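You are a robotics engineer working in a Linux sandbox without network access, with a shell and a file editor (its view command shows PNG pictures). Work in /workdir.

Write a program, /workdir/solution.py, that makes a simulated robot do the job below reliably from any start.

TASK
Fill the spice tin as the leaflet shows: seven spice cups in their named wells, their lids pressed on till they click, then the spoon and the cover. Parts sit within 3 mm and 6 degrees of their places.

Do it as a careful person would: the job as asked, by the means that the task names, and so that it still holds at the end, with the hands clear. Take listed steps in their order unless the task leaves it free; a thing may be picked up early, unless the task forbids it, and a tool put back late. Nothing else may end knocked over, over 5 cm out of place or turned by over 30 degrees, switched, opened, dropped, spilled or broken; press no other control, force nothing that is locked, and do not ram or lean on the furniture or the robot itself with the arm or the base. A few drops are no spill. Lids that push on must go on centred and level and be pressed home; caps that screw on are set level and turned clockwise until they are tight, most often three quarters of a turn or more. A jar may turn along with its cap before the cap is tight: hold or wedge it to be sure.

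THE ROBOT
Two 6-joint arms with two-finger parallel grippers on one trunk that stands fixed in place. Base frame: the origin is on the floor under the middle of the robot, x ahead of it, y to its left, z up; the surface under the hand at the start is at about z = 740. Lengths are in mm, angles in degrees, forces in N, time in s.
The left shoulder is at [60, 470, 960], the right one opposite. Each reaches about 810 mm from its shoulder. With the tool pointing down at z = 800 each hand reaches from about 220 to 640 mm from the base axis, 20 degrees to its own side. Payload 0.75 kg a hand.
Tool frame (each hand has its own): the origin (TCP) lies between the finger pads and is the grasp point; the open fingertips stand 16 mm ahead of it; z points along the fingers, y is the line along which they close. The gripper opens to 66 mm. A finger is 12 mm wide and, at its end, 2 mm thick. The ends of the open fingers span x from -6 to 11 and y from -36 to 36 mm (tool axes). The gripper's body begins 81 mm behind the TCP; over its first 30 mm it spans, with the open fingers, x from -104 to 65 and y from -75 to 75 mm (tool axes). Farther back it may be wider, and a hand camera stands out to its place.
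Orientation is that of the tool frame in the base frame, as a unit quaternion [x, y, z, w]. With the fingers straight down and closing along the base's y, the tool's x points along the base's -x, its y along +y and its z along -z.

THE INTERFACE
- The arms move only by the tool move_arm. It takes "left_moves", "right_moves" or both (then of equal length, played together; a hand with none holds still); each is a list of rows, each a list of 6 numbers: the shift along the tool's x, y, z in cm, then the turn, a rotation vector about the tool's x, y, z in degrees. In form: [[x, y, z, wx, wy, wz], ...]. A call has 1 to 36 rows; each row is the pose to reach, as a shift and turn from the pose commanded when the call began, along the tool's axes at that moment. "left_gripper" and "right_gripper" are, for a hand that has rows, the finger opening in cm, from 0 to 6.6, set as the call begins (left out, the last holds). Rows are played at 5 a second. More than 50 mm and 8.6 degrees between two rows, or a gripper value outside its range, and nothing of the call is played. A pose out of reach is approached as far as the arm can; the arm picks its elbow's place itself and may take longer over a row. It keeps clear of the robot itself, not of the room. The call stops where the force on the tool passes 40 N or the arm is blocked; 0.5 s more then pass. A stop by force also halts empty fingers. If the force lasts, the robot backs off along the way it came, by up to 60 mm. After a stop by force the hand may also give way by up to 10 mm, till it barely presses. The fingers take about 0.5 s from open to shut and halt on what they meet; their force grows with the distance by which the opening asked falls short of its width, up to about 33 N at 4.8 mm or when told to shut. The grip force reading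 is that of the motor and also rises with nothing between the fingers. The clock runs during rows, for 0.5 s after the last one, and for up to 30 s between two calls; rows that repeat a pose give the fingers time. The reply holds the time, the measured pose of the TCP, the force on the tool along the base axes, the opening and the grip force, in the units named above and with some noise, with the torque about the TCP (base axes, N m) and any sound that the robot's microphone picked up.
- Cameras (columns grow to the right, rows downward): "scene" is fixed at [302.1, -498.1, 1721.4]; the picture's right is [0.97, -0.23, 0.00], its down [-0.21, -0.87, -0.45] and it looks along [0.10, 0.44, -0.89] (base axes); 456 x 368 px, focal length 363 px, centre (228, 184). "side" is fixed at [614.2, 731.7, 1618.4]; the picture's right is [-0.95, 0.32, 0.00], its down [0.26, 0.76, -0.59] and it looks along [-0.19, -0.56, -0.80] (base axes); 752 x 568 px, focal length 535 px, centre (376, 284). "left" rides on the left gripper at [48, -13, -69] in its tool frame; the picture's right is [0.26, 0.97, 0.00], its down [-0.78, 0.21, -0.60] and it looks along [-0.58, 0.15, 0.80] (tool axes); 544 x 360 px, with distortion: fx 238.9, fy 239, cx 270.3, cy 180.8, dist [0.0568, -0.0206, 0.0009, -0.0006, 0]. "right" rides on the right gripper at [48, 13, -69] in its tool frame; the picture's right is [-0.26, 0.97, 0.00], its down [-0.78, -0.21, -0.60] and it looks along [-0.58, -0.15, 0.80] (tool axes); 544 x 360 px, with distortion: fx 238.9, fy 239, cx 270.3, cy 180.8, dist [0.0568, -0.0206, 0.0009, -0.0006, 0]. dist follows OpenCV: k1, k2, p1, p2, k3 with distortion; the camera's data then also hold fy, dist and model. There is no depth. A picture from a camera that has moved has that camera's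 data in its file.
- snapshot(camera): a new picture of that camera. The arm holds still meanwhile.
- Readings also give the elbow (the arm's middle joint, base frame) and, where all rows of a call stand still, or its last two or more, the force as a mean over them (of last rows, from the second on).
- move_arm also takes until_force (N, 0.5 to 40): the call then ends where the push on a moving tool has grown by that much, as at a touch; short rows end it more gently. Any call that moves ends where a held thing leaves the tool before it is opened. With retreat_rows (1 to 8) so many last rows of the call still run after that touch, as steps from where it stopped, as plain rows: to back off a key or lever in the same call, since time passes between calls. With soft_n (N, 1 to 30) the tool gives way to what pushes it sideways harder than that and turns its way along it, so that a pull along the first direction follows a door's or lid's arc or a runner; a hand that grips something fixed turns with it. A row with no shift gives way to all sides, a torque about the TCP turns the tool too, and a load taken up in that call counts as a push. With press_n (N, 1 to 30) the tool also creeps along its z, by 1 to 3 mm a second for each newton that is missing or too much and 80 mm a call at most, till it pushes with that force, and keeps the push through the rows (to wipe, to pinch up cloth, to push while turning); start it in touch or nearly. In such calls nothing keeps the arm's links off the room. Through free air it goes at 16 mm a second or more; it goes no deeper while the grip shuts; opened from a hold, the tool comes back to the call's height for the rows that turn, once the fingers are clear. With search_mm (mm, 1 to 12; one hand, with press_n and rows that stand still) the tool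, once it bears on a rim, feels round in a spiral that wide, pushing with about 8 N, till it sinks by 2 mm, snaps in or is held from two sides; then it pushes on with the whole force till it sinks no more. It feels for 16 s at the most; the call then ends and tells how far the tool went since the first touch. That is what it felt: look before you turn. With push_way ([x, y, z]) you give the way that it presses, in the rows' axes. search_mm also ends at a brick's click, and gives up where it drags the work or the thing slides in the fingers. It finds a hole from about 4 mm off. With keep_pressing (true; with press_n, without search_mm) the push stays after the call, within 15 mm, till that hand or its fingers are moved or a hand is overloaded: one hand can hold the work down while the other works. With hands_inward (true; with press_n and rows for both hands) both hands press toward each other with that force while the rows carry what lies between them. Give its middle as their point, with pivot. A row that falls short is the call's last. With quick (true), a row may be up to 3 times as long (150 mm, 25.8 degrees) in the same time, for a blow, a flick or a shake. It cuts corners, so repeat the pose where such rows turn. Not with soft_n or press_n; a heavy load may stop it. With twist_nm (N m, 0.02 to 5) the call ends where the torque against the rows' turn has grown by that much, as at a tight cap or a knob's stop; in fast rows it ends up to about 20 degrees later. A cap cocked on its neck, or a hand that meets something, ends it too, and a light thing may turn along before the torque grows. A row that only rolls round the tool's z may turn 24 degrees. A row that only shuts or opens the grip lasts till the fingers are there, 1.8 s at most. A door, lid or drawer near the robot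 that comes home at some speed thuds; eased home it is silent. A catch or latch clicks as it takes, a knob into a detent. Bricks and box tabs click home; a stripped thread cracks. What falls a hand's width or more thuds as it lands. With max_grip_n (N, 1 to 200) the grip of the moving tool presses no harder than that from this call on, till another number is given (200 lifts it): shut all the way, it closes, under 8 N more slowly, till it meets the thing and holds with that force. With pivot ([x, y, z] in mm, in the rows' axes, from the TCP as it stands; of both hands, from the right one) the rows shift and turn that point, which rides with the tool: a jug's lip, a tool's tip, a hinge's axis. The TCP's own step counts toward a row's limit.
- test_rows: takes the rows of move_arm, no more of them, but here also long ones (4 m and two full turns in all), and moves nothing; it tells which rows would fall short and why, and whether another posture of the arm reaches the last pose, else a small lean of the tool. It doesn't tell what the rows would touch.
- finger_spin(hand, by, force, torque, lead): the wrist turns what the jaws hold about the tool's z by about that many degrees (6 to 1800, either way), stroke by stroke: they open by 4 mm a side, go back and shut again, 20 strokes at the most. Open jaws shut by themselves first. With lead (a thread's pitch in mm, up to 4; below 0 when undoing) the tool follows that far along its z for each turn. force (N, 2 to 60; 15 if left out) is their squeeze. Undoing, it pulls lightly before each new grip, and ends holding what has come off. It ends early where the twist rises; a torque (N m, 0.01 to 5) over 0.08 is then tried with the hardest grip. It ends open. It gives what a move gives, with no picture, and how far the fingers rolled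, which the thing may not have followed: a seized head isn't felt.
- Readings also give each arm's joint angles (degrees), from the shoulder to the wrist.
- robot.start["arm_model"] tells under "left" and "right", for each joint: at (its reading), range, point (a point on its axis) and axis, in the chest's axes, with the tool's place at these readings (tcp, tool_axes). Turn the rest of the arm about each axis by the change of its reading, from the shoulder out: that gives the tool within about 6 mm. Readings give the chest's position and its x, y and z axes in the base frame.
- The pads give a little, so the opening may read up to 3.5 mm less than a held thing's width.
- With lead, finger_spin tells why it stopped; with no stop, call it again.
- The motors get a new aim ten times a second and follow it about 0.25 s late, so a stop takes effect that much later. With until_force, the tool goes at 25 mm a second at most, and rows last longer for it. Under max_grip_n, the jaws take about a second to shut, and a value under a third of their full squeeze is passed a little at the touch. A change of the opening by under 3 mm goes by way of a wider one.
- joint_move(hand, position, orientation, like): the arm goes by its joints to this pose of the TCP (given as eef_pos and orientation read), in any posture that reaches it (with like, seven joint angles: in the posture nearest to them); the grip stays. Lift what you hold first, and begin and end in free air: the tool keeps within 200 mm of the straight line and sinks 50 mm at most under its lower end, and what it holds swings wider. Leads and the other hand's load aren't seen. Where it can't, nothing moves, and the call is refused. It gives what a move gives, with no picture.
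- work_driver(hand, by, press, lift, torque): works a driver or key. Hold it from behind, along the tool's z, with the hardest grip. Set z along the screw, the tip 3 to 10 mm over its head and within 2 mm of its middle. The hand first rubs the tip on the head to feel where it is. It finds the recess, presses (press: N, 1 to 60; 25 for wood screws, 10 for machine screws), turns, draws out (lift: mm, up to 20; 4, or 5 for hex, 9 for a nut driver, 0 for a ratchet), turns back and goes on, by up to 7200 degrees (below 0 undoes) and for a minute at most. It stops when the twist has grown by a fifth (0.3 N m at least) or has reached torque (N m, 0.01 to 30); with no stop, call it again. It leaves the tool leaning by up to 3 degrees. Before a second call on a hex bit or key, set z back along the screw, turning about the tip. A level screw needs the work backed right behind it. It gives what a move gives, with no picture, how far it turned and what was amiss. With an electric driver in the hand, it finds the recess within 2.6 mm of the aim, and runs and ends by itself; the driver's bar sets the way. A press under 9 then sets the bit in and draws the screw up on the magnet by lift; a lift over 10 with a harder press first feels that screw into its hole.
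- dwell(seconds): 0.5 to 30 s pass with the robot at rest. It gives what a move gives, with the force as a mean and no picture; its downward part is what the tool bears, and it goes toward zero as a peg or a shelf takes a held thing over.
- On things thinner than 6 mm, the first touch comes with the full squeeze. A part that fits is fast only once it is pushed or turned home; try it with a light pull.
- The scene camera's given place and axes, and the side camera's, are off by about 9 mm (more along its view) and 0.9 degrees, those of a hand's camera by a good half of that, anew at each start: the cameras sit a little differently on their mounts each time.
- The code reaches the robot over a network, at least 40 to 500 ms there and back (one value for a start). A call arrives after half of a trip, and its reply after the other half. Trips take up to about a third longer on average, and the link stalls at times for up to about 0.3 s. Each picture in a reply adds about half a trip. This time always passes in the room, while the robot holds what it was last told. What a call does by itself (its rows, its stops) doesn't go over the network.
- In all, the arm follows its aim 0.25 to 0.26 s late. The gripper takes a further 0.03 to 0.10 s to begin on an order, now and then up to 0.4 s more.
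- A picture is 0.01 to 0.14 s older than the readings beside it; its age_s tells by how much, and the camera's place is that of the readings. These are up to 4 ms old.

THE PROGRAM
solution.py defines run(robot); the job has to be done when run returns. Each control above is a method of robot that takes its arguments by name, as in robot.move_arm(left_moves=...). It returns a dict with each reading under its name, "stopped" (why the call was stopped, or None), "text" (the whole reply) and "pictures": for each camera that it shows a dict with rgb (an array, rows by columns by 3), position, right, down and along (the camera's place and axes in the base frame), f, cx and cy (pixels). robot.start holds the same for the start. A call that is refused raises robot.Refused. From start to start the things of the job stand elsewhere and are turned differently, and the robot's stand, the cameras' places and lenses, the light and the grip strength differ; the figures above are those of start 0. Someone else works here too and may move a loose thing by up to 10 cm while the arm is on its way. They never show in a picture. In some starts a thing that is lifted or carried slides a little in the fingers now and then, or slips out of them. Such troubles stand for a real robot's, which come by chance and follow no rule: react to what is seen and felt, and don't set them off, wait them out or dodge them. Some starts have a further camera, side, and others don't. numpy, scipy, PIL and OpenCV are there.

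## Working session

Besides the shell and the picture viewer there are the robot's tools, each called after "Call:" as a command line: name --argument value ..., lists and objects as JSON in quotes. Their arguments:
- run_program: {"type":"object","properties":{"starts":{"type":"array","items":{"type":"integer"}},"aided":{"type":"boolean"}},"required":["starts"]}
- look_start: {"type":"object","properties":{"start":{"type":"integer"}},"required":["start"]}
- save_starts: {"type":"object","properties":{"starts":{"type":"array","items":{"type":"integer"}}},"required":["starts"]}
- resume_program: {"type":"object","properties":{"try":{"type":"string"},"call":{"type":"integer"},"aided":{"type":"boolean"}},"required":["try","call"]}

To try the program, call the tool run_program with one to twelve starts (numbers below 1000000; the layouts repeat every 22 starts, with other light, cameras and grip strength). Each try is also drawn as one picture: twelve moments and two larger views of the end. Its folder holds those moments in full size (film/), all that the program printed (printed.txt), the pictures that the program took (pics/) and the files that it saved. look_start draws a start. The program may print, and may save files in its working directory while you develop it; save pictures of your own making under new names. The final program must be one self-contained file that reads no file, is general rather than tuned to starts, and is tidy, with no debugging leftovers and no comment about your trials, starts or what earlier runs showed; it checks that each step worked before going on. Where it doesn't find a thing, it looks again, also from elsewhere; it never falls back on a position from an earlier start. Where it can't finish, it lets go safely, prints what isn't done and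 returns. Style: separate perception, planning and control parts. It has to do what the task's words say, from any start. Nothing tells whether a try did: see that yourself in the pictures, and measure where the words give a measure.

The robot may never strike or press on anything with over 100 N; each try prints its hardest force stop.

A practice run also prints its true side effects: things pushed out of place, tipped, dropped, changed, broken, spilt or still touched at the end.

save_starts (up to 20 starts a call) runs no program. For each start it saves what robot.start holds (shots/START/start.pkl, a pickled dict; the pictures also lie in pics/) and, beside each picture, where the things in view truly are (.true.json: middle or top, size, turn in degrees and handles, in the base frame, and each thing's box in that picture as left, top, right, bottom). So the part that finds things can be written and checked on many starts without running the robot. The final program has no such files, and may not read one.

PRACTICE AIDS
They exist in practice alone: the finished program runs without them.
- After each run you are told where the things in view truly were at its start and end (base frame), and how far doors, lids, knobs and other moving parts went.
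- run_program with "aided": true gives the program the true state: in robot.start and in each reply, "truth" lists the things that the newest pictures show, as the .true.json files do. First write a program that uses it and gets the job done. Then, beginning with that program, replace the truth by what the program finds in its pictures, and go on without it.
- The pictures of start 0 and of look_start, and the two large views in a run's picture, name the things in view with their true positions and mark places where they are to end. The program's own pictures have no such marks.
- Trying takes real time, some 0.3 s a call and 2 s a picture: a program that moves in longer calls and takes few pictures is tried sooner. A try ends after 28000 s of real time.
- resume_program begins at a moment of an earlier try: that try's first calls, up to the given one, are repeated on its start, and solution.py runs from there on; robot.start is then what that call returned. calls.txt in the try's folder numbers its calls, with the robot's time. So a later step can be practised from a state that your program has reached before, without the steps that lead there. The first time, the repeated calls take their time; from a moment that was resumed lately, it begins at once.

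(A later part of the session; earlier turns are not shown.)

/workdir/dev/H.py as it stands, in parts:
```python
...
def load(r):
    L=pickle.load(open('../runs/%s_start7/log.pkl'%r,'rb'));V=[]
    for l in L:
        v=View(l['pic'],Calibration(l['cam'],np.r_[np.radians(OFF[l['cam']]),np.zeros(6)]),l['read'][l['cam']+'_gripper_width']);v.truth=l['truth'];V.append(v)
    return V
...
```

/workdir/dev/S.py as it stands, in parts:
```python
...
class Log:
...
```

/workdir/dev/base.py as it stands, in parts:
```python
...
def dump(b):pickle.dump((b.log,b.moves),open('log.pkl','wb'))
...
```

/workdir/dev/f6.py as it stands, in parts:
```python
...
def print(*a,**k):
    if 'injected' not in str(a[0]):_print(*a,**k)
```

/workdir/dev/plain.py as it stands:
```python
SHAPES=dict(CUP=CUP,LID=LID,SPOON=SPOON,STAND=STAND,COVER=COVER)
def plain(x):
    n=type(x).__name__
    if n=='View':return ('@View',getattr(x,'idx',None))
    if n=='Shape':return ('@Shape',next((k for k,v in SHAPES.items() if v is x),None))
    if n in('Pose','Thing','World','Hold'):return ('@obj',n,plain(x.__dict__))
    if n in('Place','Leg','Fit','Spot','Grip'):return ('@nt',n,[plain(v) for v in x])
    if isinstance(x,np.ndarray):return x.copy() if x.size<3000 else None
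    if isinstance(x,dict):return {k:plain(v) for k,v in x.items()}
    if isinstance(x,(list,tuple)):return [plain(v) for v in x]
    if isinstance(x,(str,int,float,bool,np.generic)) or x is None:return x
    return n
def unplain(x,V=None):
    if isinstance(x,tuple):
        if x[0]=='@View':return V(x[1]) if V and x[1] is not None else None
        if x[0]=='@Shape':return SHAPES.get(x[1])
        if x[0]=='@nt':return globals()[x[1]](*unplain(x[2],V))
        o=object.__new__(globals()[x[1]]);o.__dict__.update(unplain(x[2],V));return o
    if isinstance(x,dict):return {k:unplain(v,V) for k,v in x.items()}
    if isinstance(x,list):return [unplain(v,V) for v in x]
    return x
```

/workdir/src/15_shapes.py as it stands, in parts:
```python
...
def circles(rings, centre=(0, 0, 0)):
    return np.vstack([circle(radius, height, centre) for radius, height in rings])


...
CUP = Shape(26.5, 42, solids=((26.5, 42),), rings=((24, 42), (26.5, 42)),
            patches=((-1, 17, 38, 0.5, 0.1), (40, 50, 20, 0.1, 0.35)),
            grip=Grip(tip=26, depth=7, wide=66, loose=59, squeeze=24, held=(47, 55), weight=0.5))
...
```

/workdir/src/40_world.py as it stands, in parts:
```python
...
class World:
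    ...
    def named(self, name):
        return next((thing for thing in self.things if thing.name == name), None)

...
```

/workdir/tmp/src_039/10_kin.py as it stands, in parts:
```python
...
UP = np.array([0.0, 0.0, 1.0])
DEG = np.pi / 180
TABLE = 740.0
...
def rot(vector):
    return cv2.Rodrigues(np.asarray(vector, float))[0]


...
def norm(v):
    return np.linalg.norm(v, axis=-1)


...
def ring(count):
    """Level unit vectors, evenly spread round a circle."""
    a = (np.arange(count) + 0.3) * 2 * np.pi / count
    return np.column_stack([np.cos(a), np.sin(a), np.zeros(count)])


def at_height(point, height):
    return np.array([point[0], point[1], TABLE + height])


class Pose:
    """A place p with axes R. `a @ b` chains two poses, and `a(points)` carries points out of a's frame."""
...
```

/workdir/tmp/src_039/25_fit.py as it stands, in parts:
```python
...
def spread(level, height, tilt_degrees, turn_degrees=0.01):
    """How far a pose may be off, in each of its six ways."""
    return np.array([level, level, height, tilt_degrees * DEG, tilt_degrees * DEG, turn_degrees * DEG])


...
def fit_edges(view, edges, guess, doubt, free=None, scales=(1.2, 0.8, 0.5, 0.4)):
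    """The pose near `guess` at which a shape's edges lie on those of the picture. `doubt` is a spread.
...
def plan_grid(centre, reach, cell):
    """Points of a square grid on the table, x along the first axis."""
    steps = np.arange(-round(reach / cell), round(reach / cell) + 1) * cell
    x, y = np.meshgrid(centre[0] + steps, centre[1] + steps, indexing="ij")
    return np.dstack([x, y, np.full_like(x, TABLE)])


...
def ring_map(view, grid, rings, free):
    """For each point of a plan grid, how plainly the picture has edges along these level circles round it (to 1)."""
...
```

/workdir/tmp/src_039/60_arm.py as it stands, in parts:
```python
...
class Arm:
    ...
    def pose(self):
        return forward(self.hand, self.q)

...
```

```bash
cd /workdir; cat src/35_spot.py src/40_world.py
```

```text
# ======================================================================================================================
# Perception: the loose parts
# ======================================================================================================================

SPICE_COLOURS = {"garam masala": (118, 77, 56), "cardamom": (118, 130, 66), "chilli": (179, 63, 48),
                 "turmeric": (223, 159, 46), "mace": (202, 110, 53), "coriander": (175, 139, 83),
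                 "mustard": (72, 59, 54), "black salt": (200, 150, 152), "poppy seed": (222, 207, 174)}
NO_SPICE = 0.33      # the misfit beyond which a cup's content is not that spice

Spot = namedtuple("Spot", "score point")


def tint_at(views, points):
    """The typical tint at the points, over the views that show them."""
    shown = [sample(v.image, v.project(points))[plain_sight(v, points, v.free, 1.3)] for v in views]
    return np.median(tint(np.vstack(shown)), axis=0) if sum(map(len, shown)) else np.zeros(3)


def plain_sight(view, points, free, slant=0.9):
    """Which points a view shows uncovered and from well above."""
    rays = view.camera.p - points
    return (sample(free, view.project(points)) > 0.99) & (norm(rays[..., :2]) < slant * rays[..., 2])


class Table:
    """The table top: its tint in each hand's camera, and its outline."""

    def __init__(self, tints, views, centre):
        self.tints, self.grid = tints, plan_grid(centre, 800, 8.0)
        seen = np.array([plain_sight(view, self.grid, view.free, 1.3) for view in views])
        bare = np.array([sample(self.bare(view), view.project(self.grid)) for view in views])
        self.seen, self.bare_share = seen.any(0), np.sum(bare * seen, 0) / np.maximum(seen.sum(0), 1)
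        points = self.grid[largest_patch(self.bare_share > 0.5)]
        self.outline = points[cv2.convexHull(points[:, :2].astype(np.float32), returnPoints=False).ravel()]

    def bare(self, view):
        """How much each pixel looks like the table, from 0 to 1. Sheen may pale the table part of the way to grey."""
        own = self.tints[view.calibration.hand][:2]
        paler, change = -unit(own), tint(cv2.GaussianBlur(view.image, (0, 0), 0.7))[..., :2] - own
        off = np.maximum(change @ paler, abs(change @ [paler[1], -paler[0]]))
        return np.clip((0.2 - off) / 0.06, 0, 1).astype(np.float32)

    def backs(self, view, grid):
        """Which points of a level grid the view shows against the table."""
        corners = sight_line(self.outline, view.camera.p, grid[0, 0, 2]) - grid[0, 0]
        corners = np.round(corners[:, 1::-1] / (grid[1, 0, 0] - grid[0, 0, 0])).astype(np.int32)
        return cv2.fillPoly(np.zeros(grid.shape[:2], np.float32), [corners], 1)

    def from_edge(self, point):
        return cv2.pointPolygonTest(self.outline[:, :2].astype(np.float32), (float(point[0]), float(point[1])), True)


def spot(view, shape, table, around, reach, least=0.2):
    """The places within `reach` of a point where the view seems to show this shape standing on the table."""
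    cell = np.clip(norm(view.camera.p - at_height(around, shape.rings[0][1])) / 260, 0.6, 1.3)
    cell *= 1.8 if shape is COVER else 1
    grid, bare = plan_grid(around, reach + shape.radius + 25, cell), table.bare(view) * view.free
    score = ring_map(view, grid, shape.rings, view.free)
    for inner, outer, height, against, in_favour in shape.patches:
        pixels = view.project(grid + UP * height)
        counts = table.backs(view, grid + UP * height) if in_favour > against else 1
        seen, share = (disc_mean(sample(image, pixels) * counts, outer / cell, inner / cell)
                       for image in (view.free, bare))
        score = score * np.clip((share / np.maximum(seen, 0.01) - against) / (in_favour - against), 0, 1)
    rays = view.camera.p - grid
    score *= (norm((grid - around)[..., :2]) < reach) & (norm(rays[..., :2]) < 1.1 * rays[..., 2])
    peaks = (score > least) & (score == maximum_filter(score, int(12 / cell)))
    points = grid[peaks]
    scores = score[peaks] * [min(0.6 + table.from_edge(point) / 25, 1) for point in points]
    return sorted((s for s in map(Spot, scores, points) if s.score > least), key=lambda s: -s.score)


def spot_in_all(views, shape, table):
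    """The places that the views agree on, the surest first."""
    seen = [spot(v, shape, table, v.camera.p, v.camera.p[2] - TABLE) for v in views]
    rated, kept = [], []
    for candidate in itertools.chain(*seen):
        outline = candidate.point + circles(shape.rings)[:, 0]
        votes = [max([s.score for s in spots if norm(s.point - candidate.point) < 9], default=0) for spots in seen]
        voters = sum(vote > 0 or plain_sight(v, outline, v.free).mean() > 0.9 for v, vote in zip(views, votes))
        rated.append(Spot((sum(votes) + 0.3 * candidate.score) / (voters + 0.8), candidate.point))
    for candidate in sorted(rated, key=lambda s: -s.score):
        if all(norm(candidate.point - other.point) > 1.7 * shape.radius for other in kept):
            kept.append(candidate)
    return kept


def spice_misfits(views, foot):
    """How unlike each of the spices a cup's content looks, allowing for uneven light and for sheen."""
    surface = foot + np.vstack([ring(30) * radius for radius in (5, 9, 12, 15, 18, 20)]) + UP * 38
    light, sheen = (a.reshape(-1, 1) for a in np.meshgrid(np.linspace(-0.4, 0.4, 9), np.linspace(0, 140, 8)))
    looks = np.exp(light[..., None]) * np.hypot(list(SPICE_COLOURS.values()), sheen[..., None])
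    misfits = []
    for view in views:
        shown = sample(view.image, view.project(surface))[plain_sight(view, surface, view.free, 1.3)]
        if len(shown) > len(surface) / 3:
            off = norm(tint(view.exposed(looks)) - tint(least_pale(shown, 20)))
            misfits.append(np.hypot(off, np.hypot(light / 2, sheen / 1250)).min(0))
    return dict(zip(SPICE_COLOURS, np.mean(misfits or [np.ones(len(SPICE_COLOURS))], axis=0)))


def fit_part(view, shape, foot, reach, rises=(0,), doubt=spread(2, 2, 0.01), free=None):
    """Fits an upright part whose foot is within `reach` of a point, and higher by about one of the `rises`."""
    free = view.free if free is None else free
    size = max(radius for radius, _ in shape.rings)
    grid = plan_grid(foot, reach + size + 4, 0.5 + size / 200) + UP * (foot[2] - TABLE)
    scores = np.array([ring_map(view, grid + UP * rise, shape.rings, free) for rise in rises])
    k, i, j = np.unravel_index(np.argmax(np.where(norm(grid - foot) <= reach, scores, -9)), scores.shape)
    return fit_edges(view, circles(shape.rings), Pose(grid[i, j] + UP * rises[k]), doubt, free, (1.5, 1, 0.6, 0.4))


def spot_propped(views, shape, around, reach):
    """Seeks a cup or the cover by its brim within `reach` of a point, raised and tilted by what it may rest on.

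    Gives the feet that those found would have if they hung upright from where they are gripped, the surest first.
    """
    def is_sound(fit):
        lowest = fit.pose(ring(24) * shape.radius - top)[:, 2].min() - TABLE
        return fit.support > 0.55 and fit.seen > 0.3 and tilt_of(fit.pose) < 3.5 * step and -8 < lowest < 55

    top, brim, guesses = UP * shape.rings[0][1], [(radius, 0) for radius, _ in shape.rings[:2]], []
    cell, step = (3.0, 7 * DEG) if shape is COVER else (1.1, 12 * DEG)
    plane = plan_grid((0, 0), reach + shape.radius + 9, cell) - UP * TABLE
    for view, tilt, rise in itertools.product(views, np.vstack([0 * UP, ring(6), ring(12) * 2]), range(-8, 57, 8)):
        grid = Pose(at_height(around, rise) + top, rot(tilt * step))(plane)
        scores = ring_map(view, grid, brim, view.free) * (norm(plane) < reach)
        peaks = (scores > 0.15) & (scores == maximum_filter(scores, 20))
        guesses += [(score, view, Pose(point, rot(tilt * step))) for score, point in zip(scores[peaks], grid[peaks])]
    fits = [fit_edges(view, circles(shape.rings) - top, guess, spread(10, 10, 8), scales=(cell, cell, 1.2, 0.8, 0.5, 0.4))
            for _, view, guess in sorted(guesses, key=lambda guess: -guess[0])[:300]]
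    middle = UP * (shape.grip.tip + shape.grip.depth)
    feet = [fit.pose(middle - top) - middle for fit in sorted(filter(is_sound, fits), key=lambda f: -f.support * f.seen)]
    return [foot if foot[2] > TABLE + 4 else at_height(foot, 0) for foot in feet]


def pinpoint(view, shape, foot, within):
    """Just where a part stands, if that is near a point; or None."""
    fit = fit_part(view, shape._replace(rings=shape.rings + shape.faint_rings), foot, 40, doubt=spread(3, 1, 0.01))
    feet = [np.r_[fit.pose.p[:2], foot[2]]] if fit.support > 0.3 else []
    if fit.support < 0.7 and (shape is COVER or foot[2] > TABLE):
        feet = spot_propped([view], shape, foot, 30)[:1] + feet
    return next((found for found in feet if norm(found - foot) < within), None)


def spot_fallen_cup(views, colour, table, grid, vacant):
    """Seeks a cup on its side where a plan grid is vacant, by the label round its upper half and the steel below.

    Gives the level pose under its middle, with x toward its mouth; or None.
    """
    images, marks = [], []
    for view in views:
        grey = tint(view.exposed(STEEL_COLOUR))
        way = tint(view.exposed(colour)) - grey
        label = np.clip(3 * (tint(view.image) - grey) @ way / (way @ way) - 1, 0, 1)
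        images.append(np.dstack([label, 1 - label]) * (1 - table.bare(view))[..., None])

    def label_and_steel(height):
        points = grid + UP * height
        seen = np.array([plain_sight(view, points, view.free) * table.backs(view, points) for view in views])[..., None]
        shown = np.array([sample(image, view.project(points)) for image, view in zip(images, views)])
        return np.moveaxis(np.sum(shown * seen, 0) / np.maximum(seen.sum(0), 1), -1, 0) * vacant

    for around in np.arange(-60, 61, 20) * DEG:
        label, steel = label_and_steel(CUP.radius * (1 + np.cos(around)))
        strips = (((1, 4, 14, 17), label - steel / 2), ((-5,), steel - label), ((-11, -18), steel / 2),
                  ((-26,), -(label + steel) / 2))
        marks += [([x, CUP.radius * np.sin(around), 0], scores) for along, scores in strips for x in along]
    beside = -sum(label_and_steel(CUP.radius)) / 2
    marks += [([x, y, 0], beside) for x in range(-16, 17, 8) for y in (-33, 33)]
    match, pose = best_placing(grid, marks, np.arange(0, 360, 5) * DEG)
    return pose if match > 17 else None


def bowl_bearing(view, foot):
    """The way that the spoon's bowl is widest, from a view straight down on it and its wooden stand."""
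    grid = plan_grid(foot, 21, 0.5) + UP * 6
    wood = tint_at([view], foot + ring(40) * 19.5 + UP * 6)
    steel = tint(sample(view.image, view.project(grid)))[..., :2].sum(-1) < 0.45 * wood[:2].sum()
    points = grid[largest_patch(steel & (norm((grid - foot)[..., :2]) < 20))][:, :2]
    return bearing(np.linalg.eigh(np.cov(points.T))[1][:, 1]) if len(points) > 200 else None


def socket_is_filled(view, tin):
    """The empty socket's hole is much darker than its brim."""
    hole, brim = (np.median(sample(view.image, view.project(tin(SOCKET + ring(24) * radius + UP * 39))).mean(-1))
                  for radius in (2.5, 7))
    return hole > 0.65 * brim


def seen_past(view, shape, part):
    """The pixels that a held part leaves free. Lids and the cover are mostly of glass."""
    pose, knob = view.tool @ part, shape.solids[-1]
    if shape is COVER:
        window = view.free - view.without(pose(ring(40) * 93 + UP * 70))
        return window * view.without(pose(cylinder(knob[0], 24) + UP * 70))
    return view.without(pose(cylinder(knob[0] + 1, knob[1])))


def fit_held(view, shape, part):
    """Measures anew the pose of a part in the fingers (in the tool frame), as it may slide or swivel between them."""
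    if shape is SPOON:
        return part
    top = UP * shape.height
    foot = (view.tool @ part)(top) - top
    if shape is LID:      # its knob stands clear of the fingers, but is too small to show a height or a tilt
        fit = fit_part(view, shape, foot, 4, doubt=spread(3, 0.01, 0.01), free=np.ones_like(view.free))
    else:
        fit = fit_part(view, shape, foot, 6, rises=(-9, -6, -3, 0, 3), doubt=spread(3, 3, 5))
    return view.tool.inverse() @ fit.pose if fit.support > 0.5 else part


# ======================================================================================================================
# Perception: what stands where
# ======================================================================================================================

@dataclass(eq=False)
class Thing:
    name: str
    shape: Shape
    foot: np.ndarray
    facing: float = None          # the bearing of the spoon's width, or of the mouth of a cup that has fallen over
    in_place: bool = False

    def __str__(self):
        return self.name + " cup" if self.shape is CUP else self.name


class World:
    """The table as last seen, and how far the tin is filled."""

    def __init__(self):
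        self.tin = None
        self.things = []              # those that stand on the table
        self.filled, self.lidded = [], []
        self.has_spoon = self.has_cover = False
        self.table = None
        self.leaflet = None           # the x of its lower edge and the y of its ends

    def all_of(self, shape):
        return [thing for thing in self.things if thing.shape is shape]

    def named(self, name):
        return next((thing for thing in self.things if thing.name == name), None)

    def missing(self):
        names = [name for name in [*WELLS, "spoon", "cover"] if not self.named(name)]
        return names + ["lid"] * (len(WELLS) - len(self.all_of(LID)))

    def undone(self):
        return (["the %s cup is not in its well" % name for name in WELLS if name not in self.filled]
                + ["the %s cup has no lid on" % name for name in WELLS if name not in self.lidded]
                + ["the spoon is not in its socket"] * (not self.has_spoon)
                + ["the cover is not on"] * (not self.has_cover))

    def room_at(self, points, but=None):
        """The distance from a point, or from each of many, to the nearest thing on the table."""
        discs = [(self.tin.p, TIN_RADIUS)] + [(t.foot, t.shape.radius) for t in self.things if t is not but]
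        return np.min([norm((points - foot)[..., :2]) - radius for foot, radius in discs], axis=0)

    def solids(self, but=None):
        """Upright rings (x, y, mean radius, half thickness, top) that enclose all that is on the table."""
        stacks = [(thing.foot, thing.shape.solids) for thing in self.things if thing is not but]
        stacks += [(self.tin.p, [(TIN_RADIUS, TRAY_TOP)]), (self.tin(SOCKET), [(10, 74 if self.has_spoon else 40)])]
        stacks += [(self.tin(WELLS[name] + UP * WELL_FLOOR), CUP.solids) for name in self.filled]
        stacks += [(self.tin(WELLS[name] + UP * LID_SEAT), LID.solids) for name in self.lidded]
        return np.array([[*foot[:2], 0, radius, foot[2] + height] for foot, stack in stacks for radius, height in stack]
                        + [[*self.tin.p[:2], RIM_RADIUS, RIM.radius, TABLE + RIM.height]])

    def take_up(self, thing):
        self.things.remove(thing)
        if thing.shape is SPOON and not self.named("stand"):
            self.things.append(Thing("stand", STAND, thing.foot))

    def set_down(self, thing, foot, in_place=False):
        """Unless it is in its place, the spoon is taken to be back in its stand."""
        thing.foot, thing.in_place = foot, in_place
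        if thing.shape is SPOON and not in_place:
            stand = self.named("stand")
            thing.foot, thing.facing = stand.foot, None
            self.things.remove(stand)
        if not in_place:
            self.things.append(thing)

    def take_stock(self, views, table_tints):
        """Finds the table, the parts and the leaflet in a set of views."""
        self.table, self.things = Table(table_tints, views, self.tin.p), []
        kinds = (("cover", COVER, 1, 0.35), ("other", CUP, 12, 0.45), ("spoon", SPOON, 1, 0.6), ("lid", LID, 7, 0.4))
        found = [(s.score, s.point, *kind) for kind in kinds for s in spot_in_all(views, kind[1], self.table)]
        for score, foot, name, shape, count, least in sorted(found, key=lambda f: (f[2] != "cover", -f[0])):
            if score > least and len(self.all_of(shape)) < count and self.room_at(foot) > shape.radius - 12:
                self.things.append(Thing(name, shape, foot))
        self.name_cups(views)
        self.find_leaflet()

    def name_cups(self, views):
        cups, names = self.all_of(CUP)[:len(SPICE_COLOURS)], list(SPICE_COLOURS)
        misfits = np.reshape([list(spice_misfits(views, cup.foot).values()) for cup in cups], (-1, len(names)))
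        for i, j in zip(*linear_sum_assignment(np.minimum(misfits, NO_SPICE))):
            if misfits[i, j] < min(NO_SPICE, misfits[i].min() + 0.06):
                cups[i].name = names[j]

    def find_leaflet(self):
        """It stands behind the tin, where no table shows."""
        grid = self.table.grid
        offset = grid - self.tin.p
        behind = (offset[..., 0] > TIN_RADIUS) & (offset[..., 0] < 300) & (abs(offset[..., 1]) < 400)
        for thing in self.things:
            behind &= norm(grid - thing.foot) > thing.shape.radius + 20
        paper = grid[largest_patch(behind & (self.table.bare_share < 0.2)) & self.table.seen]
        if len(paper) < 60:
            paper = self.tin.p + np.array([[150, -250, 0], [150, 250, 0]])
        front = paper[paper[:, 0] < paper[:, 0].min() + 70]
        self.leaflet = front[:, 0].min() - 4, front[:, 1].min() - 4, front[:, 1].max() + 4

    def sighting(self, thing, view, reach):
        """Where a view shows the thing, within `reach` of its last place; or None."""
        spots = spot(view, thing.shape, self.table, thing.foot, reach, least=0.35 if reach < 30 else 0.65)
        return next((s.point for s in spots if self.could_be(thing, s.point, [view])), None)

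    def locate(self, thing, views):
        """Tells whether the views show a thing anywhere, and takes note of where.

        A cup or the cover may have landed on something, and a cup on its side.
        """
        spots = spot_in_all(views, thing.shape, self.table)
        score, foot = next((s for s in spots if self.could_be(thing, s.point, views)), (0, None))
        if thing.shape in (CUP, COVER) and score < 0.55:
            for propped in spot_propped(views[:6], thing.shape, thing.foot, 120):
                if self.looks_like(thing, propped, views):
                    thing.foot, thing.facing = propped, None
                    return True
        if thing.shape is CUP and score < 0.55 and views:
            grid = plan_grid(thing.foot, 360, 2.0)
            pose = spot_fallen_cup(views, LABEL_COLOURS[thing.name], self.table, grid, self.room_at(grid, thing) > -3)
            if pose:
                thing.foot, thing.facing = pose.p, bearing(pose.R[:, 0])
                return True
        if score > 0.4:
            thing.foot, thing.facing = foot, None
        return score > 0.4

    def follow_changes(self, view):
        """Takes note of things that a view shows to have been moved."""
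        for thing in self.things:
            in_sight = plain_sight(view, thing.foot + circles(thing.shape.rings)[:, 0], view.free).mean() > 0.6
            if in_sight and self.sighting(thing, view, 10) is None:
                foot = self.sighting(thing, view, 125)
                thing.foot = thing.foot if foot is None else foot

    def could_be(self, thing, foot, views):
        """Whether a part of the thing's shape, seen at this place, is that very thing."""
        return self.room_at(foot, but=thing) > thing.shape.radius - 20 and self.looks_like(thing, foot, views)

    def looks_like(self, thing, foot, views):
        if thing.shape is not CUP:
            return True
        misfits, rivals = spice_misfits(views, foot), [cup.name for cup in self.all_of(CUP)]
        is_seated = any(norm(foot - self.tin(WELLS[name] + UP * WELL_FLOOR)) < 15 for name in self.filled)
        return not is_seated and min(rivals, key=lambda name: misfits.get(name, NO_SPICE)) == thing.name
```

```bash
cd /workdir; cat src/65_scout.py src/70_job.py
```

```text
# ======================================================================================================================
# Control: looking about
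# ======================================================================================================================

class Rig:
    """The two arms. One works at a time, while the other rests out of its way."""

    def __init__(self, robot):
        self.arms = {hand: Arm(robot, hand) for hand in HANDS}
        self.arm = self.arms["left"]

    def rest(self):
        self.arm.get_in_step()
        self.arm.travel(rest_pose(self.arm.hand), opening=66)

    def use(self, hand):
        if hand != self.arm.hand:
            self.rest()
            self.arm = self.arms[hand]
        self.arm.get_in_step()
        return self.arm


class Scout:
    """Carries the hand cameras over the table and keeps the world up to date."""

    def __init__(self, rig, world):
        self.rig, self.world = rig, world
        self.last_view = {}

    def look_from(self, hand, pose):
        arm = self.rig.use(hand)
        arm.travel(pose, opening=66)
        self.last_view[hand] = arm.look()
        return self.last_view[hand]

    def seek_tin(self, hand):
        """Looks from one place after another. Yields each view that shows the tin, and its fit."""
        for y, x in itertools.product((60, -40, 160), (450, 380, 520)):
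            pose = swung(hand, np.array([x, y + SIDE[hand] * 110, 1010.0]), 15 * DEG, 35 * DEG)
            if reachable(hand, pose):
                view = self.look_from(hand, pose)
                fit = find_tin(view, [x + 70, y], 280)
                if fit:
                    yield view, fit

    def calibrate_arm(self, hand):
        """Calibrates an arm by views of the tin. Gives the tin's pose and those views."""
        for count, (view, fit) in zip((7, 8, 10), self.seek_tin(hand)):
            views = [view] + [self.look_from(hand, pose) for pose in calibration_poses(view, fit.pose.p, count)]
            tin, agreeing = calibrate(views, [fit] + [find_tin(v, fit.pose.p, 150) for v in views[1:]])
            if agreeing >= 6:
                return tin, refreshed(views)
        raise Setback("the %s camera does not show the tin plainly" % hand)

    def survey(self, hand, centre, points, earlier, count, height):
        """Views of those of the points that lie within a hand's range."""
        points = points[norm((points - shoulder(hand))[:, :2]) < 780] + 20 * UP
        if not len(points):
            return []
        poses = survey_poses(self.last_view[hand], centre, points, earlier, count, height)
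        return [self.look_from(hand, pose) for pose in poses]

    def survey_side(self, hand, centre, earlier, height):
        points = centre + np.array([[x, SIDE[hand] * y, 0] for x in range(-290, 330, 36) for y in range(0, 600, 40)])
        return self.survey(hand, centre, points, earlier, 9, height)

    def get_bearings(self):
        """Calibrates both arms and looks for the parts. Tells whether all were found."""
        world, tins, table_tints, views = self.world, {}, {}, []
        for hand in reversed(HANDS):
            tins[hand], own = self.calibrate_arm(hand)
            table_tints[hand] = tint_at(own, tins[hand].p + ring(60) * 145)
            views += own + self.survey_side(hand, tins[hand].p, own, 260)
        world.tin = levelled(match_waists({hand: arm.calibration for hand, arm in self.rig.arms.items()}, tins))
        world.take_stock(refreshed(views), table_tints)
        for hand, height in (("left", 210), ("right", 210), ("right", 300), ("left", 300)):
            if world.missing():
                views += self.survey_side(hand, world.tin.p, views, height)
                world.take_stock(views, table_tints)
        return not world.missing()

    def find_tin_again(self):
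        world = self.world
        for hand in sorted(HANDS, key=lambda hand: hand != self.rig.arm.hand):
            views = self.survey(hand, world.tin.p, plan_grid(world.tin.p, 180, 30.0).reshape(-1, 3), [], 3, 220)
            fits = [fit for fit in (track_tin(view, world.tin, world.filled, view.free) for view in views) if fit]
            if fits:
                world.tin = levelled(max(fits, key=lambda fit: fit.support * fit.seen).pose)
                return
        raise Impasse("the tin is not to be found")

    def find_again(self, thing):
        """Looks for a thing ever farther from where it was last known to be."""
        world, views = self.world, []
        near, far = sorted(HANDS, key=lambda hand: norm(thing.foot - shoulder(hand)))
        for hand, reach, count, height in ((near, 120, 3, 190), (far, 200, 3, 230), (near, 700, 8, 260),
                                           (far, 700, 8, 260)):
            points = plan_grid(thing.foot, reach, 30.0).reshape(-1, 3)
            points = points[[world.table.from_edge(point) > -40 for point in points]]
            views += self.survey(hand, world.tin.p, points, views, count, height)
            if world.locate(thing, views):
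                return
        raise Impasse("the %s is not to be found" % thing)

    def measure_bowl(self, spoon):
        """Finds which way the spoon faces in its stand."""
        hands = sorted(HANDS, key=lambda hand: norm(spoon.foot - shoulder(hand)))
        hand, pose = overhead_pose({hand: self.rig.arms[hand].calibration.mount for hand in hands}, spoon.foot)
        if hand is None:
            raise Impasse("the spoon is out of reach")
        view = self.look_from(hand, pose)
        foot = self.world.sighting(spoon, view, 125)
        if foot is None:
            self.find_again(spoon)
        else:
            spoon.foot, spoon.facing = foot, bowl_bearing(view, foot) if norm(foot - spoon.foot) < 20 else None


# ======================================================================================================================
# Control: the job
# ======================================================================================================================

class Job:
    HOPS = ((0, 0), (0, 0), (2, 0), (-2, 0), (0, 2), (0, -2), (4, 0), (-4, 0))      # along and across the pads

    def __init__(self, robot):
        self.rig, self.world = Rig(robot), World()
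        self.scout = Scout(self.rig, self.world)
        self.hold = None
        self.troubled = False      # by a setback not yet recovered from

    @property
    def arm(self):
        return self.rig.arm

    def fill_tin(self):
        world = self.world
        if not self.persist(self.scout.get_bearings, 2):
            raise Impasse("not found: " + (", ".join(world.missing()) if world.tin else "tin"))
        for name in WELLS:
            self.bring(world.named(name), cup_place(name))
            world.filled.append(name)
        for _ in WELLS:
            lid, name = Planner(world).next_lid(self.arm.hand)
            self.bring(lid, lid_place(name))
            world.lidded.append(name)
        self.bring(world.named("spoon"), SPOON_PLACE)
        world.has_spoon = True
        self.bring(world.named("cover"), COVER_PLACE)
        world.has_cover = True

    def persist(self, step, times):
        """Repeats a step until it tells of success, and recovers from its setbacks. Tells whether that came about."""
        for _ in range(times):
            try:
                if self.troubled:
                    self.recover()
                self.troubled = False
                if step():
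                    return True
            except Setback as setback:
                print("Setback: %s." % setback)
                self.troubled = True
        return False

    def bring(self, thing, place):
        """Gets a thing to its place, by as many legs and tries as that takes."""
        def advance():
            if thing.in_place:
                return self.check(thing, place)
            if self.hold:
                self.put()
            else:
                self.fetch(thing, place)
            return False

        if not self.persist(advance, 24):
            raise Impasse("the %s won't go to its place" % thing)

    def fetch(self, thing, place):
        """Plans the thing's next leg and takes hold of it, unless something else has to be done first."""
        if thing.shape is SPOON and thing.facing is None:
            self.scout.measure_bowl(thing)
            return
        if thing.shape is CUP and thing.facing is not None:
            self.stand_up(thing)
            return
        leg = Planner(self.world, leaving=thing).route(thing, place)
        is_far = min(norm((thing.foot - shoulder(hand))[:2]) for hand in HANDS) > 700
        if leg.cost == np.inf and thing.shape is CUP and is_far:
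            self.draw_in(thing)
        elif leg.cost == np.inf:
            self.tow(thing, place)
        elif self.close_in(thing, leg):
            self.hold = Hold(thing, leg, self.grasp(thing, leg))
            self.arm.load = thing.shape.grip.weight
            self.world.take_up(thing)

    def close_in(self, thing, leg):
        """Looks at a thing from over its grip, and tells whether it stands where the leg was planned for."""
        pose, planned = grip_pose(thing.shape, thing.foot, leg.pick_head, leg.lean), thing.foot
        view = self.scout.look_from(leg.hand, aloft(pose.shifted(UP * HOVER)))
        self.world.follow_changes(view)
        foot = pinpoint(view, thing.shape, thing.foot, 20)
        if foot is None:
            self.scout.find_again(thing)
        else:
            thing.foot = foot
        if foot is None or norm(foot - planned) > 15:
            thing.facing = None
            return False
        return Planner(self.world).stance_cost(leg.hand, thing.shape, foot, leg.pick_head, leg.lean,
                                               thing.shape.grip.wide) < np.inf

    def grasp(self, thing, leg):
        """From over a thing: takes a close look at it, and takes hold of it. Gives its pose in the tool frame."""
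        arm, shape, grip = self.arm, thing.shape, thing.shape.grip
        arm.line(grip_pose(shape, thing.foot + UP * (shape.height - grip.tip + 17), leg.pick_head, leg.lean),
                 opening=grip.wide)
        foot = pinpoint(arm.look(), shape, thing.foot, 8)
        if foot is None:
            raise Setback("the %s is not where it was" % thing)
        thing.foot = foot
        self.pinch(shape, grip_pose(shape, foot, leg.pick_head, leg.lean))
        part = arm.pose.inverse() @ Pose(thing.foot)
        return part.shifted([0, -part(UP * (grip.tip + grip.depth))[1], 0])

    def pinch(self, shape, pose):
        """Lowers the open fingers round a shape and shuts them."""
        arm, grip = self.arm, shape.grip
        arm.settle(pose.shifted(UP * (shape.height - grip.tip + 5)), 1.5)
        if arm.lower(pose, slack=5.5) > 5:
            raise Setback("the fingers met something on their way down")
        arm.relax()
        arm.set_fingers(0, grip.squeeze)
        if not grip.held[0] < arm.opening < grip.held[1]:
            raise Setback("the fingers got no proper hold")

    def stand_up(self, cup):
        """Turns a fallen cup, once another look has shown it lying at the same place."""
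        last = cup.foot
        self.scout.find_again(cup)
        if cup.facing is None or norm(cup.foot - last) > 20:
            return
        turn = Planner(self.world).righting(cup)
        if turn.cost == np.inf:
            raise Impasse("the %s has fallen over where it can't be taken" % cup)
        arm = self.rig.use(turn.hand)
        arm.travel(aloft(turn.start), opening=66)
        self.pinch(FALLEN_CUP, turn.start)
        arm.travel(turn.end.shifted(UP * 15))
        arm.lower(turn.end)
        cup.foot = at_height(turn.end.p, 0)
        self.let_go(FALLEN_CUP.grip)

    def draw_in(self, cup):
        """Slides a cup nearer that stands too far off for a proper grip, once a look has confirmed just where."""
        turn, planned = Planner(self.world).drawing_in(cup), cup.foot
        if turn.cost == np.inf:
            raise Impasse("the %s is out of reach" % cup)
        foot = pinpoint(self.scout.look_from(turn.hand, aloft(turn.start)), CUP, planned, 20)
        if foot is None:
            self.scout.find_again(cup)
        elif norm(foot - planned) > 3:
            cup.foot = foot
        else:
            self.arm.set_fingers(FAR_CUP.grip.wide)
            self.pinch(FAR_CUP, turn.start.shifted(foot - planned))
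            self.arm.line(turn.end, step=4, learn=False)
            cup.foot = at_height(planned + turn.end.p - turn.start.p, 0)
            self.let_go(FAR_CUP.grip)

    def tow(self, thing, place):
        """Pulls the tin by its rim to where a thing's place is within reach."""
        slide = Planner(self.world).towing(thing, place)
        if slide.cost == np.inf:
            raise Impasse("the %s or its place is out of reach" % thing)
        leg, planned = slide.leg, self.world.tin(slide.leg.place.foot)
        view = self.scout.look_from(leg.hand, aloft(grip_pose(RIM, planned, leg.pick_head, leg.lean)))
        foot = self.look_at_tin(view, view.free)(leg.place.foot)
        if norm(foot - planned) < 10:
            self.arm.line(grip_pose(RIM, foot + UP * 50, leg.pick_head, leg.lean), opening=RIM.grip.wide)
            self.pinch(RIM, grip_pose(RIM, foot, leg.pick_head, leg.lean))
            start = self.arm.pose
            self.arm.drag(slide.shift)
            self.world.tin = self.world.tin.shifted((self.arm.pose.p - start.p) * [1, 1, 0])
            self.let_go(RIM.grip)
            view = self.arm.look()
            self.look_at_tin(view, view.free)

    def look_at_tin(self, view, free):
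        """Brings the tin's pose up to date, stepping back if too little of it shows. Gives it just as it was seen."""
        arm, world = self.arm, self.world
        fit = track_tin(view, world.tin, world.filled, free)
        if fit is None:
            path = [arm.q] + vantage_path(view, free, world.tin.p)
            arm.follow(path)
            fit = track_tin(arm.look(), world.tin, world.filled, free)
            arm.follow(path[::-1])
        if fit is None:
            if self.hold:
                self.set_aside()
            self.scout.find_tin_again()
            raise Setback("the tin was lost from sight")
        world.tin = levelled(fit.pose)
        return fit.pose

    def take_aim(self):
        """Measures the held thing and its place in one picture. Gives the tool's pose that joins the two."""
        hold, view = self.hold, self.arm.look()
        shape, place = hold.thing.shape, hold.leg.place
        hold.part = fit_held(view, shape, hold.part)
        free = seen_past(view, shape, hold.part)
        foot = self.look_at_tin(view, free)(place.foot) if place.in_tin else place.foot
        if place.in_tin and shape is LID:
            seat = UP * (LID_SEAT - WELL_FLOOR)
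            cup = fit_part(view, CUP, foot - seat, 2, doubt=spread(1, 0.5, 0.01), free=free)
            foot = cup.pose(seat) if cup.support > 0.7 and cup.seen > 0.3 else foot
        return hold.tool_at(foot)

    def put(self):
        """Carries the held thing to the end of its leg, seats it there and lets it go.

        What does not go in is set aside for a fresh grip; a lid soon, as the pressing may tilt it in the fingers.
        """
        hold, arm, planner = self.hold, self.arm, Planner(self.world)
        thing, place = hold.thing, hold.leg.place
        foot = planner.foot_of(place)
        end = hold.tool_at(foot)
        arm.follow(planner.carry_path(arm.hand, arm.pose, end, arm.opening, hold.corners()))
        for hop in self.HOPS[:2] if thing.shape is LID else self.HOPS:
            if not self.holds():
                raise Setback("the %s slipped out of the fingers" % thing)
            goal = self.take_aim()
            if norm((goal.p - end.p)[:2]) > 8:
                raise Setback("the %s did not arrive over its place" % thing)
            goal = goal.shifted(rot_z(hold.leg.put_head)[:, :2] @ hop)
            arm.settle(goal.shifted(UP * (place.entry + 4)), 1 if place.entry else 3, hold.part.p)
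            if self.seat(goal):
                self.world.set_down(thing, np.r_[(arm.pose @ hold.part).p[:2], foot[2]], place.in_tin)
                self.hold = None
                self.let_go(thing.shape.grip)
                return
            arm.relax()
            arm.line(goal.shifted(UP * (place.entry + 20)), step=8)
        if place.in_tin:
            self.set_aside()
        raise Setback("the %s does not go in" % thing)

    def seat(self, goal):
        """Lowers the held thing and presses it home: a lid until it clicks. Tells whether it went in."""
        arm, place = self.arm, self.hold.leg.place
        arm.sounds.clear()
        short = arm.lower(goal.shifted(-UP))
        if place.in_tin and self.hold.thing.shape is LID:
            for force in (4, 4, 4, 4, 4, 4):
                clicked = arm.heard("snap")
                arm.press(force)
                if clicked:
                    break
            return arm.heard("snap")
        if short > 3:
            arm.press(3)
            short = arm.lower(goal.shifted(-UP))
        return short < max(6, place.entry / 2)

    def let_go(self, grip):
        self.arm.load = 0
        self.arm.relax()
        self.arm.set_fingers(grip.loose)
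        self.arm.line(aloft(self.arm.pose.shifted(UP * 50)), step=15)
        self.arm.set_fingers(66)

    def check(self, thing, place):
        """Looks whether a thing that was let go sits in its place. If not, it is to be fetched again."""
        view, shape = self.arm.look(), thing.shape
        tin = self.world.tin if shape is COVER else self.look_at_tin(view, view.free)
        foot = tin(place.foot)
        if shape is LID:
            return True      # its click has told that it is home
        if shape is SPOON:
            seated = socket_is_filled(view, tin)
        else:
            fit = fit_part(view, shape, foot, 8, rises=(0, 5, 10), doubt=spread(3, 3, 3))
            seated = fit.support > 0.55 and norm(fit.pose.p - foot) < 4 and tilt_of(fit.pose) * shape.radius < 2.5
        if not seated:
            self.world.set_down(thing, at_height(foot, 0))
            self.scout.find_again(thing)
        return seated

    def holds(self):
        low, high = self.hold.thing.shape.grip.held
        return low - 2 < self.arm.opening < high + 2

    def set_aside(self):
        self.hold.leg = Planner(self.world).parking(self.hold)
        self.put()

    def recover(self):
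        """After a setback: gets the hand into free air, finds what it has lost, and plans anew for what it holds."""
        arm = self.arm
        lost = self.hold if self.hold and not self.holds() else None
        if lost:
            place = lost.leg.place
            may_be_in = place.in_tin and norm((arm.pose.p - self.world.tin(place.foot))[:2]) < 25
            self.world.set_down(lost.thing, at_height(arm.pose.p, 0), may_be_in and lost.thing.shape is not LID)
            self.hold, arm.load = None, 0
        arm.relax()
        if not self.hold:
            arm.set_fingers(min(arm.opening + 10, 66))
        arm.line(aloft(arm.pose), step=12, learn=False)
        arm.get_in_step()
        if lost:
            arm.set_fingers(66)
            if not lost.thing.in_place:
                self.scout.find_again(lost.thing)
        elif self.hold:
            planner, place = Planner(self.world), self.hold.leg.place
            leg = planner.onward(self.hold, place) if place.in_tin else NO_LEG
            self.hold.leg = leg if leg.cost < np.inf else planner.parking(self.hold)

    def stand_down(self):
        """Puts down what is held and takes the hand away."""
        if self.hold:
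            self.set_aside()
        self.rig.rest()
        return True


def run(robot):
    job = Job(robot)
    for stage in (job.fill_tin, lambda: job.persist(job.stand_down, 4)):
        try:
            stage()
        except (Impasse, robot.Refused) as trouble:
            print("Giving up: %s." % trouble)
    print("Not done: " + "; ".join(job.world.undone()) if job.world.undone() else "The tin is filled and covered.")
```

```bash
cd /workdir; cat dev/t73.py dev/f6.py dev/S.py dev/P.py; cat dev/t69.py
```

```text
from P import *
import re
out=[]
for L in logs(sys.argv[1]+'_*'):
    T=open('/workdir/runs/%s/trace.txt'%L.name).read().split('\n');drops=[int(l.split()[1]) for l in T if '## DROP' in l or ('**' in l and 'left the tool' in l)]
    for c in drops:
        b=[e for e in L.ev if e['name']=='bring' and e['call']<=c][-1];name=unplain(b['args'][1]).name
        k=next(k for k,e in enumerate(L.ev) if e['call']>=c and e['name'] in('find_again','check'));e=L.ev[k]
        if e['name']=='check' and not e.get('out'):k=next(k for k,e in enumerate(L.ev) if e['call']>=c and e['name']=='find_again');e=L.ev[k]
        w=unplain(e['world']);nx=next((x for x in L.ev[k+1:] if 'world' in x),None);idx=list(range(e['pic']+1,(nx['pic'] if nx else len(L.pics)-1)+1))
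        t=[t for i in idx[:3] for t in L.pics[i]['truth'] if t['name']==name+' cup']
        if not t:continue
        t=t[-1];tt=[x for i in range(idx[0]+1) for x in L.pics[i]['truth'] if x['name']=='spice tin'][-1];c3=np.array(t['centre'])-at_height(tt['centre'],0)+w.tin.p
        got=nx and unplain(nx['world']).named(name)
        print(L.name[9:],name[:4],e['name'][0],'d%.0f z%.0f t%d'%(norm((c3-w.tin.p)[:2]),c3[2]-761,t['tilt']),'' if not got else 'miss%.0f z%.0f%s'%(norm((got.foot-c3)[:2]),got.foot[2]-740,' F'*(got.facing is not None)),end=' | ')
        if e['name']!='check':out.append((L.name,name,e['world'],idx,c3,t))
pickle.dump(out,open('/workdir/tmp/drops%s.pkl'%sys.argv[1],'wb'))
# drops every cup over the tin (or over another cup) on its first carry; uses the truth if the program cannot go on
DROPPED=set();RNG=np.random.default_rng()
_sp=spot_propped
def spot_propped(*a):
    r=_sp(*a);say('spot_propped',len(r),*r[:1]);return r
watch(Job,'stand_up',True)
_put=Job.put
def put(j):
    h=j.hold;t=h.thing;a=j.arm;w=j.world
    if t.name not in DROPPED and h.leg.place.in_tin:
        DROPPED.add(t.name);P=Planner(w);path=P.carry_path(a.hand,a.pose,h.tool_at(P.foot_of(h.leg.place)),a.opening,h.corners())
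        F=[(forward(a.hand,q)@h.part).p for q in path];K=[k for k,f in enumerate(F) if norm((f-w.tin.p)[:2])<135];k=RNG.choice(K+K[-1:])
        a.follow(path[:k+1]);say('## DROP',F[k]-P.foot_of(h.leg.place),'from tin %.0f'%norm((F[k]-w.tin.p)[:2]))
        a.follow((path[k+1:]+[path[-1]])[:2],opening=60);a.set_fingers(60);p=a.pose;a.line(p.shifted(UP*35));a.set_fingers(0,20);a.in_step=False;raise Setback('injected slip')
    return _put(j)
Job.put=put
_bring=Job.bring
def bring(j,t,p):
    if t.shape is not CUP:j.world.undone=lambda:[];raise Impasse('test over')
    try:_bring(j,t,p)
    except Impasse as x:
        print(x);j.world.filled=type('L',(list,),dict(append=lambda s,n,bad=t.name:n==bad or list.append(s,n)))(j.world.filled)
        if j.hold:j.world.undone=lambda:[];raise
Job.bring=bring
_persist=Job.persist
def persist(j,s,n):return _persist(j,s,min(n,14))
Job.persist=persist
_print=print
def print(*a,**k):
    if 'injected' not in str(a[0]):_print(*a,**k)
import glob,pickle,time,sys
from common import save,grid,truth,start
for _f in sorted(glob.glob('/workdir/src/*.py')):exec(compile(open(_f).read(),_f,'exec'))
np.set_printoptions(precision=2,suppress=True,linewidth=200)
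def draw(v,edges,s=2,box=None,free=None):
    im=v.image*(.6+.4*(v.free if free is None else free)[...,None]);im=cv2.resize(im,None,fx=s,fy=s,interpolation=2).clip(0,255).astype(np.uint8)
    if len(edges):
        for u in v.project(edges[:,0] if edges.ndim==3 else edges):
            x,y=np.round((u+.5)*s-.5).astype(int)
            if 0<=x<im.shape[1] and 0<=y<im.shape[0]:im[y,x]=(255,0,255) ; im[y:y+1+(s>2),x:x+1+(s>2)]=(255,0,255)
    if box is not None:
        c,h=box;u=v.project(c);im=cv2.getRectSubPix(im,(int(2*h*s),int(2*h*s)),(float(round(u[0]*s))+.5,float(round(u[1]*s))+.5))
    return im
def data(pat='012_*'):
    for f in sorted(glob.glob('/workdir/runs/%s/log.pkl'%pat),key=lambda f:int(f.split('start')[1].split('/')[0])):
        L,T,E,tin=pickle.load(open(f,'rb'));C={h:Calibration(h,E[h]) for h in HANDS};V=[]
        for l in L:v=View(l['pic'],C[l['hand']],l['opening']);v.tag=l['tag'];v.truth=l['truth'];v.hand=l['hand'];V.append(v)
        yield int(f.split('start')[1].split('/')[0]),V,T,Pose(*tin)
exec(open('/workdir/dev/plain.py').read())
class Log:
    def __init__(s,name):
        s.name=name;d=pickle.load(open('/workdir/runs/%s/ev.pkl'%name,'rb'));s.ev,s.pics=d['ev'],d['pics'];s.C={h:Calibration(h,d['errors'][h]) for h in HANDS}
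    def view(s,i):
        l=s.pics[i];p=dict(l['pic']);p['rgb']=cv2.imdecode(np.frombuffer(p['rgb'],np.uint8),1);v=View(p,s.C[l['hand']],l['opening']);v.truth=l['truth'];v.idx=i;v.hand=l['hand'];return v
    def events(s,name):
        for e in s.ev:
            if e['name']==name:yield unplain(e,s.view)
def logs(pat):
    for f in sorted(glob.glob('/workdir/runs/%s/ev.pkl'%pat)):yield Log(f.split('/')[-2])
from S import *
import json,os
from PIL import Image
def pic(f):
    p=json.load(open(f[:-4]+'.json'));p['rgb']=np.array(Image.open(f).convert('RGB'));return p
def files(run,hand):
    return [f for f in sorted(glob.glob('/workdir/runs/%s/pics/*_%s.png'%(run,hand))) if not f.endswith('000_%s.png'%hand)]
def view(f,C=None,opening=66):
    hand='left' if 'left' in f.split('/')[-1] else 'right'
    return View(pic(f),C or Calibration(hand),opening)
def distinct():
    seen=set()
    for f in sorted(glob.glob('/workdir/runs/*/ev.pkl'),reverse=True):
        run=f.split('/')[-2];n=run.split('start')[1]
        if n not in seen and run>='016':seen.add(n);yield run
def degrade(p,gain=1,blur=0,sheen=0):
    p=dict(p);im=p['rgb'].astype(np.float32)
    if sheen:im=(im**2.2+sheen**2.2)**(1/2.2)
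    if blur:im=cv2.GaussianBlur(im**2.2,(0,0),blur)**(1/2.2)
    p['rgb']=np.clip(im*gain,0,254).round().astype(np.uint8);return p
def lview(L,i,C=None,**k):
    l=L.pics[i];p=dict(l['pic']);p['rgb']=cv2.imdecode(np.frombuffer(p['rgb'],np.uint8),1);v=View(degrade(p,**k) if k else p,C or L.C[l['hand']],l['opening']);v.truth=l['truth'];v.idx=i;v.hand=l['hand'];return v
def calsets(L):
    out=[];cur=None
    for e in L.ev:
        if e['name']=='find_tin':
            i=e['args'][0][1]
            if e['args'][2]==280:cur=[i];out.append(cur)
            else:cur.append(i)
    return [c for c in out if len(c)>3]
def tin_of(L):return next(L.events('take_stock'))['world'].tin
def stocks(which=None,all=False,**kw):
    for k,o in enumerate(pickle.load(open('/workdir/tmp/stock.pkl','rb'))):
        if which is None or o['n'] in which:
            L=Log(o['run']);C={h:Calibration(h,o['err'][h]) for h in HANDS}
            o['L'],o['C'],o['k']=L,C,k;o['tin']=Pose(*o['tin'])
            yield o,[lview(L,i,C[L.pics[i]['hand']],**kw) for i in (o['idx'] if all else o['idx'][:o['first']])]
from P import *
cv2.setNumThreads(1)
D=pickle.load(open('/workdir/tmp/cov.pkl','rb'));rng=np.random.default_rng(0);reach=int(sys.argv[1]);off=float(sys.argv[2]);n=ok=0
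for name,i,hand,err,p,op,t in D:
    p=dict(p);p['rgb']=cv2.imdecode(np.frombuffer(p['rgb'],np.uint8),1);v=View(p,Calibration(hand,err),op);c=np.array(t['centre'])-[0,8*('200' in name),0]
    if op<40 or (t['tilt']<2 and i%3) or i>165:continue
    sight=(sample(v.free,v.project(c+ring(40)*105+UP*23))>.9).mean()
    g=at_height(c,0)+heading(rng.uniform(0,7))*rng.uniform(0,off)
    if sight<.35:g=at_height(v.tool.p,0)
    f=fit_tilted_cover([v],g,reach);good=f and norm(f(UP*47)-c)<8 and abs(tilt_of(f)/DEG-t['tilt'])<1.6
    n+=sight>=.35;ok+=bool(good) and sight>=.35
    if not good and (f or sight>=.35):print(name[9:],i,'t',t['tilt'],'s%.2f'%sight,f and ('WRONG',(f(UP*47)-c).round(),round(tilt_of(f)/DEG)),end='; ')
print('\n',ok,n)
```

```bash
cd /workdir/dev; cat > t74.py <<'E'
from P import *
cv2.setNumThreads(1)
D=pickle.load(open('/workdir/tmp/drops040.pkl','rb'));part=int(sys.argv[1]);out={};Ls={}
def hyps(views,shape,around,reach):
    top, brim, guesses = UP * shape.rings[0][1], [(radius, 0) for radius, _ in shape.rings[:2]], []
    cell, step = 1.1, 12 * DEG
    plane = plan_grid((0, 0), reach + shape.radius + 9, cell) - UP * TABLE
    for view, tilt, rise in itertools.product(views, np.vstack([0 * UP, ring(6), ring(12) * 2]), range(0, 57, 8)):
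        grid = Pose(at_height(around, rise) + top, rot(tilt * step))(plane)
        scores = ring_map(view, grid, brim, view.free) * (norm(plane) < reach)
        peaks = (scores > 0.15) & (scores == maximum_filter(scores, 20))
        guesses += [(score, view, Pose(point, rot(tilt * step))) for score, point in zip(scores[peaks], grid[peaks])]
    R=[]
    for sc, view, guess in sorted(guesses, key=lambda guess: -guess[0])[:300]:
        f=fit_edges(view, circles(shape.rings) - top, guess, spread(10, 10, 8), scales=(cell, cell, 1.2, 0.8, 0.5, 0.4))
        if f.support>.5:R.append((sc,views.index(view),f.pose.p,f.pose.R,f.support,f.seen))
    return R
for k,(run,name,w,idx,c3,t) in enumerate(D):
    if k%2!=part:continue
    if run not in Ls:Ls={run:Log(run)}
    L=Ls[run];w=unplain(w);V=[L.view(i) for i in idx[:3]];th=w.named(name)
    out[k]=hyps(V,CUP,th.foot,120)
pickle.dump(out,open('/workdir/tmp/hyp%d.pkl'%part,'wb'));print(len(D))
E
(time python t74.py 0) 2>&1 | grep -v '^$' | head -3 & python t74.py 1; wait
```

```text
35
35
real	5m52.245s
user	5m42.843s
```

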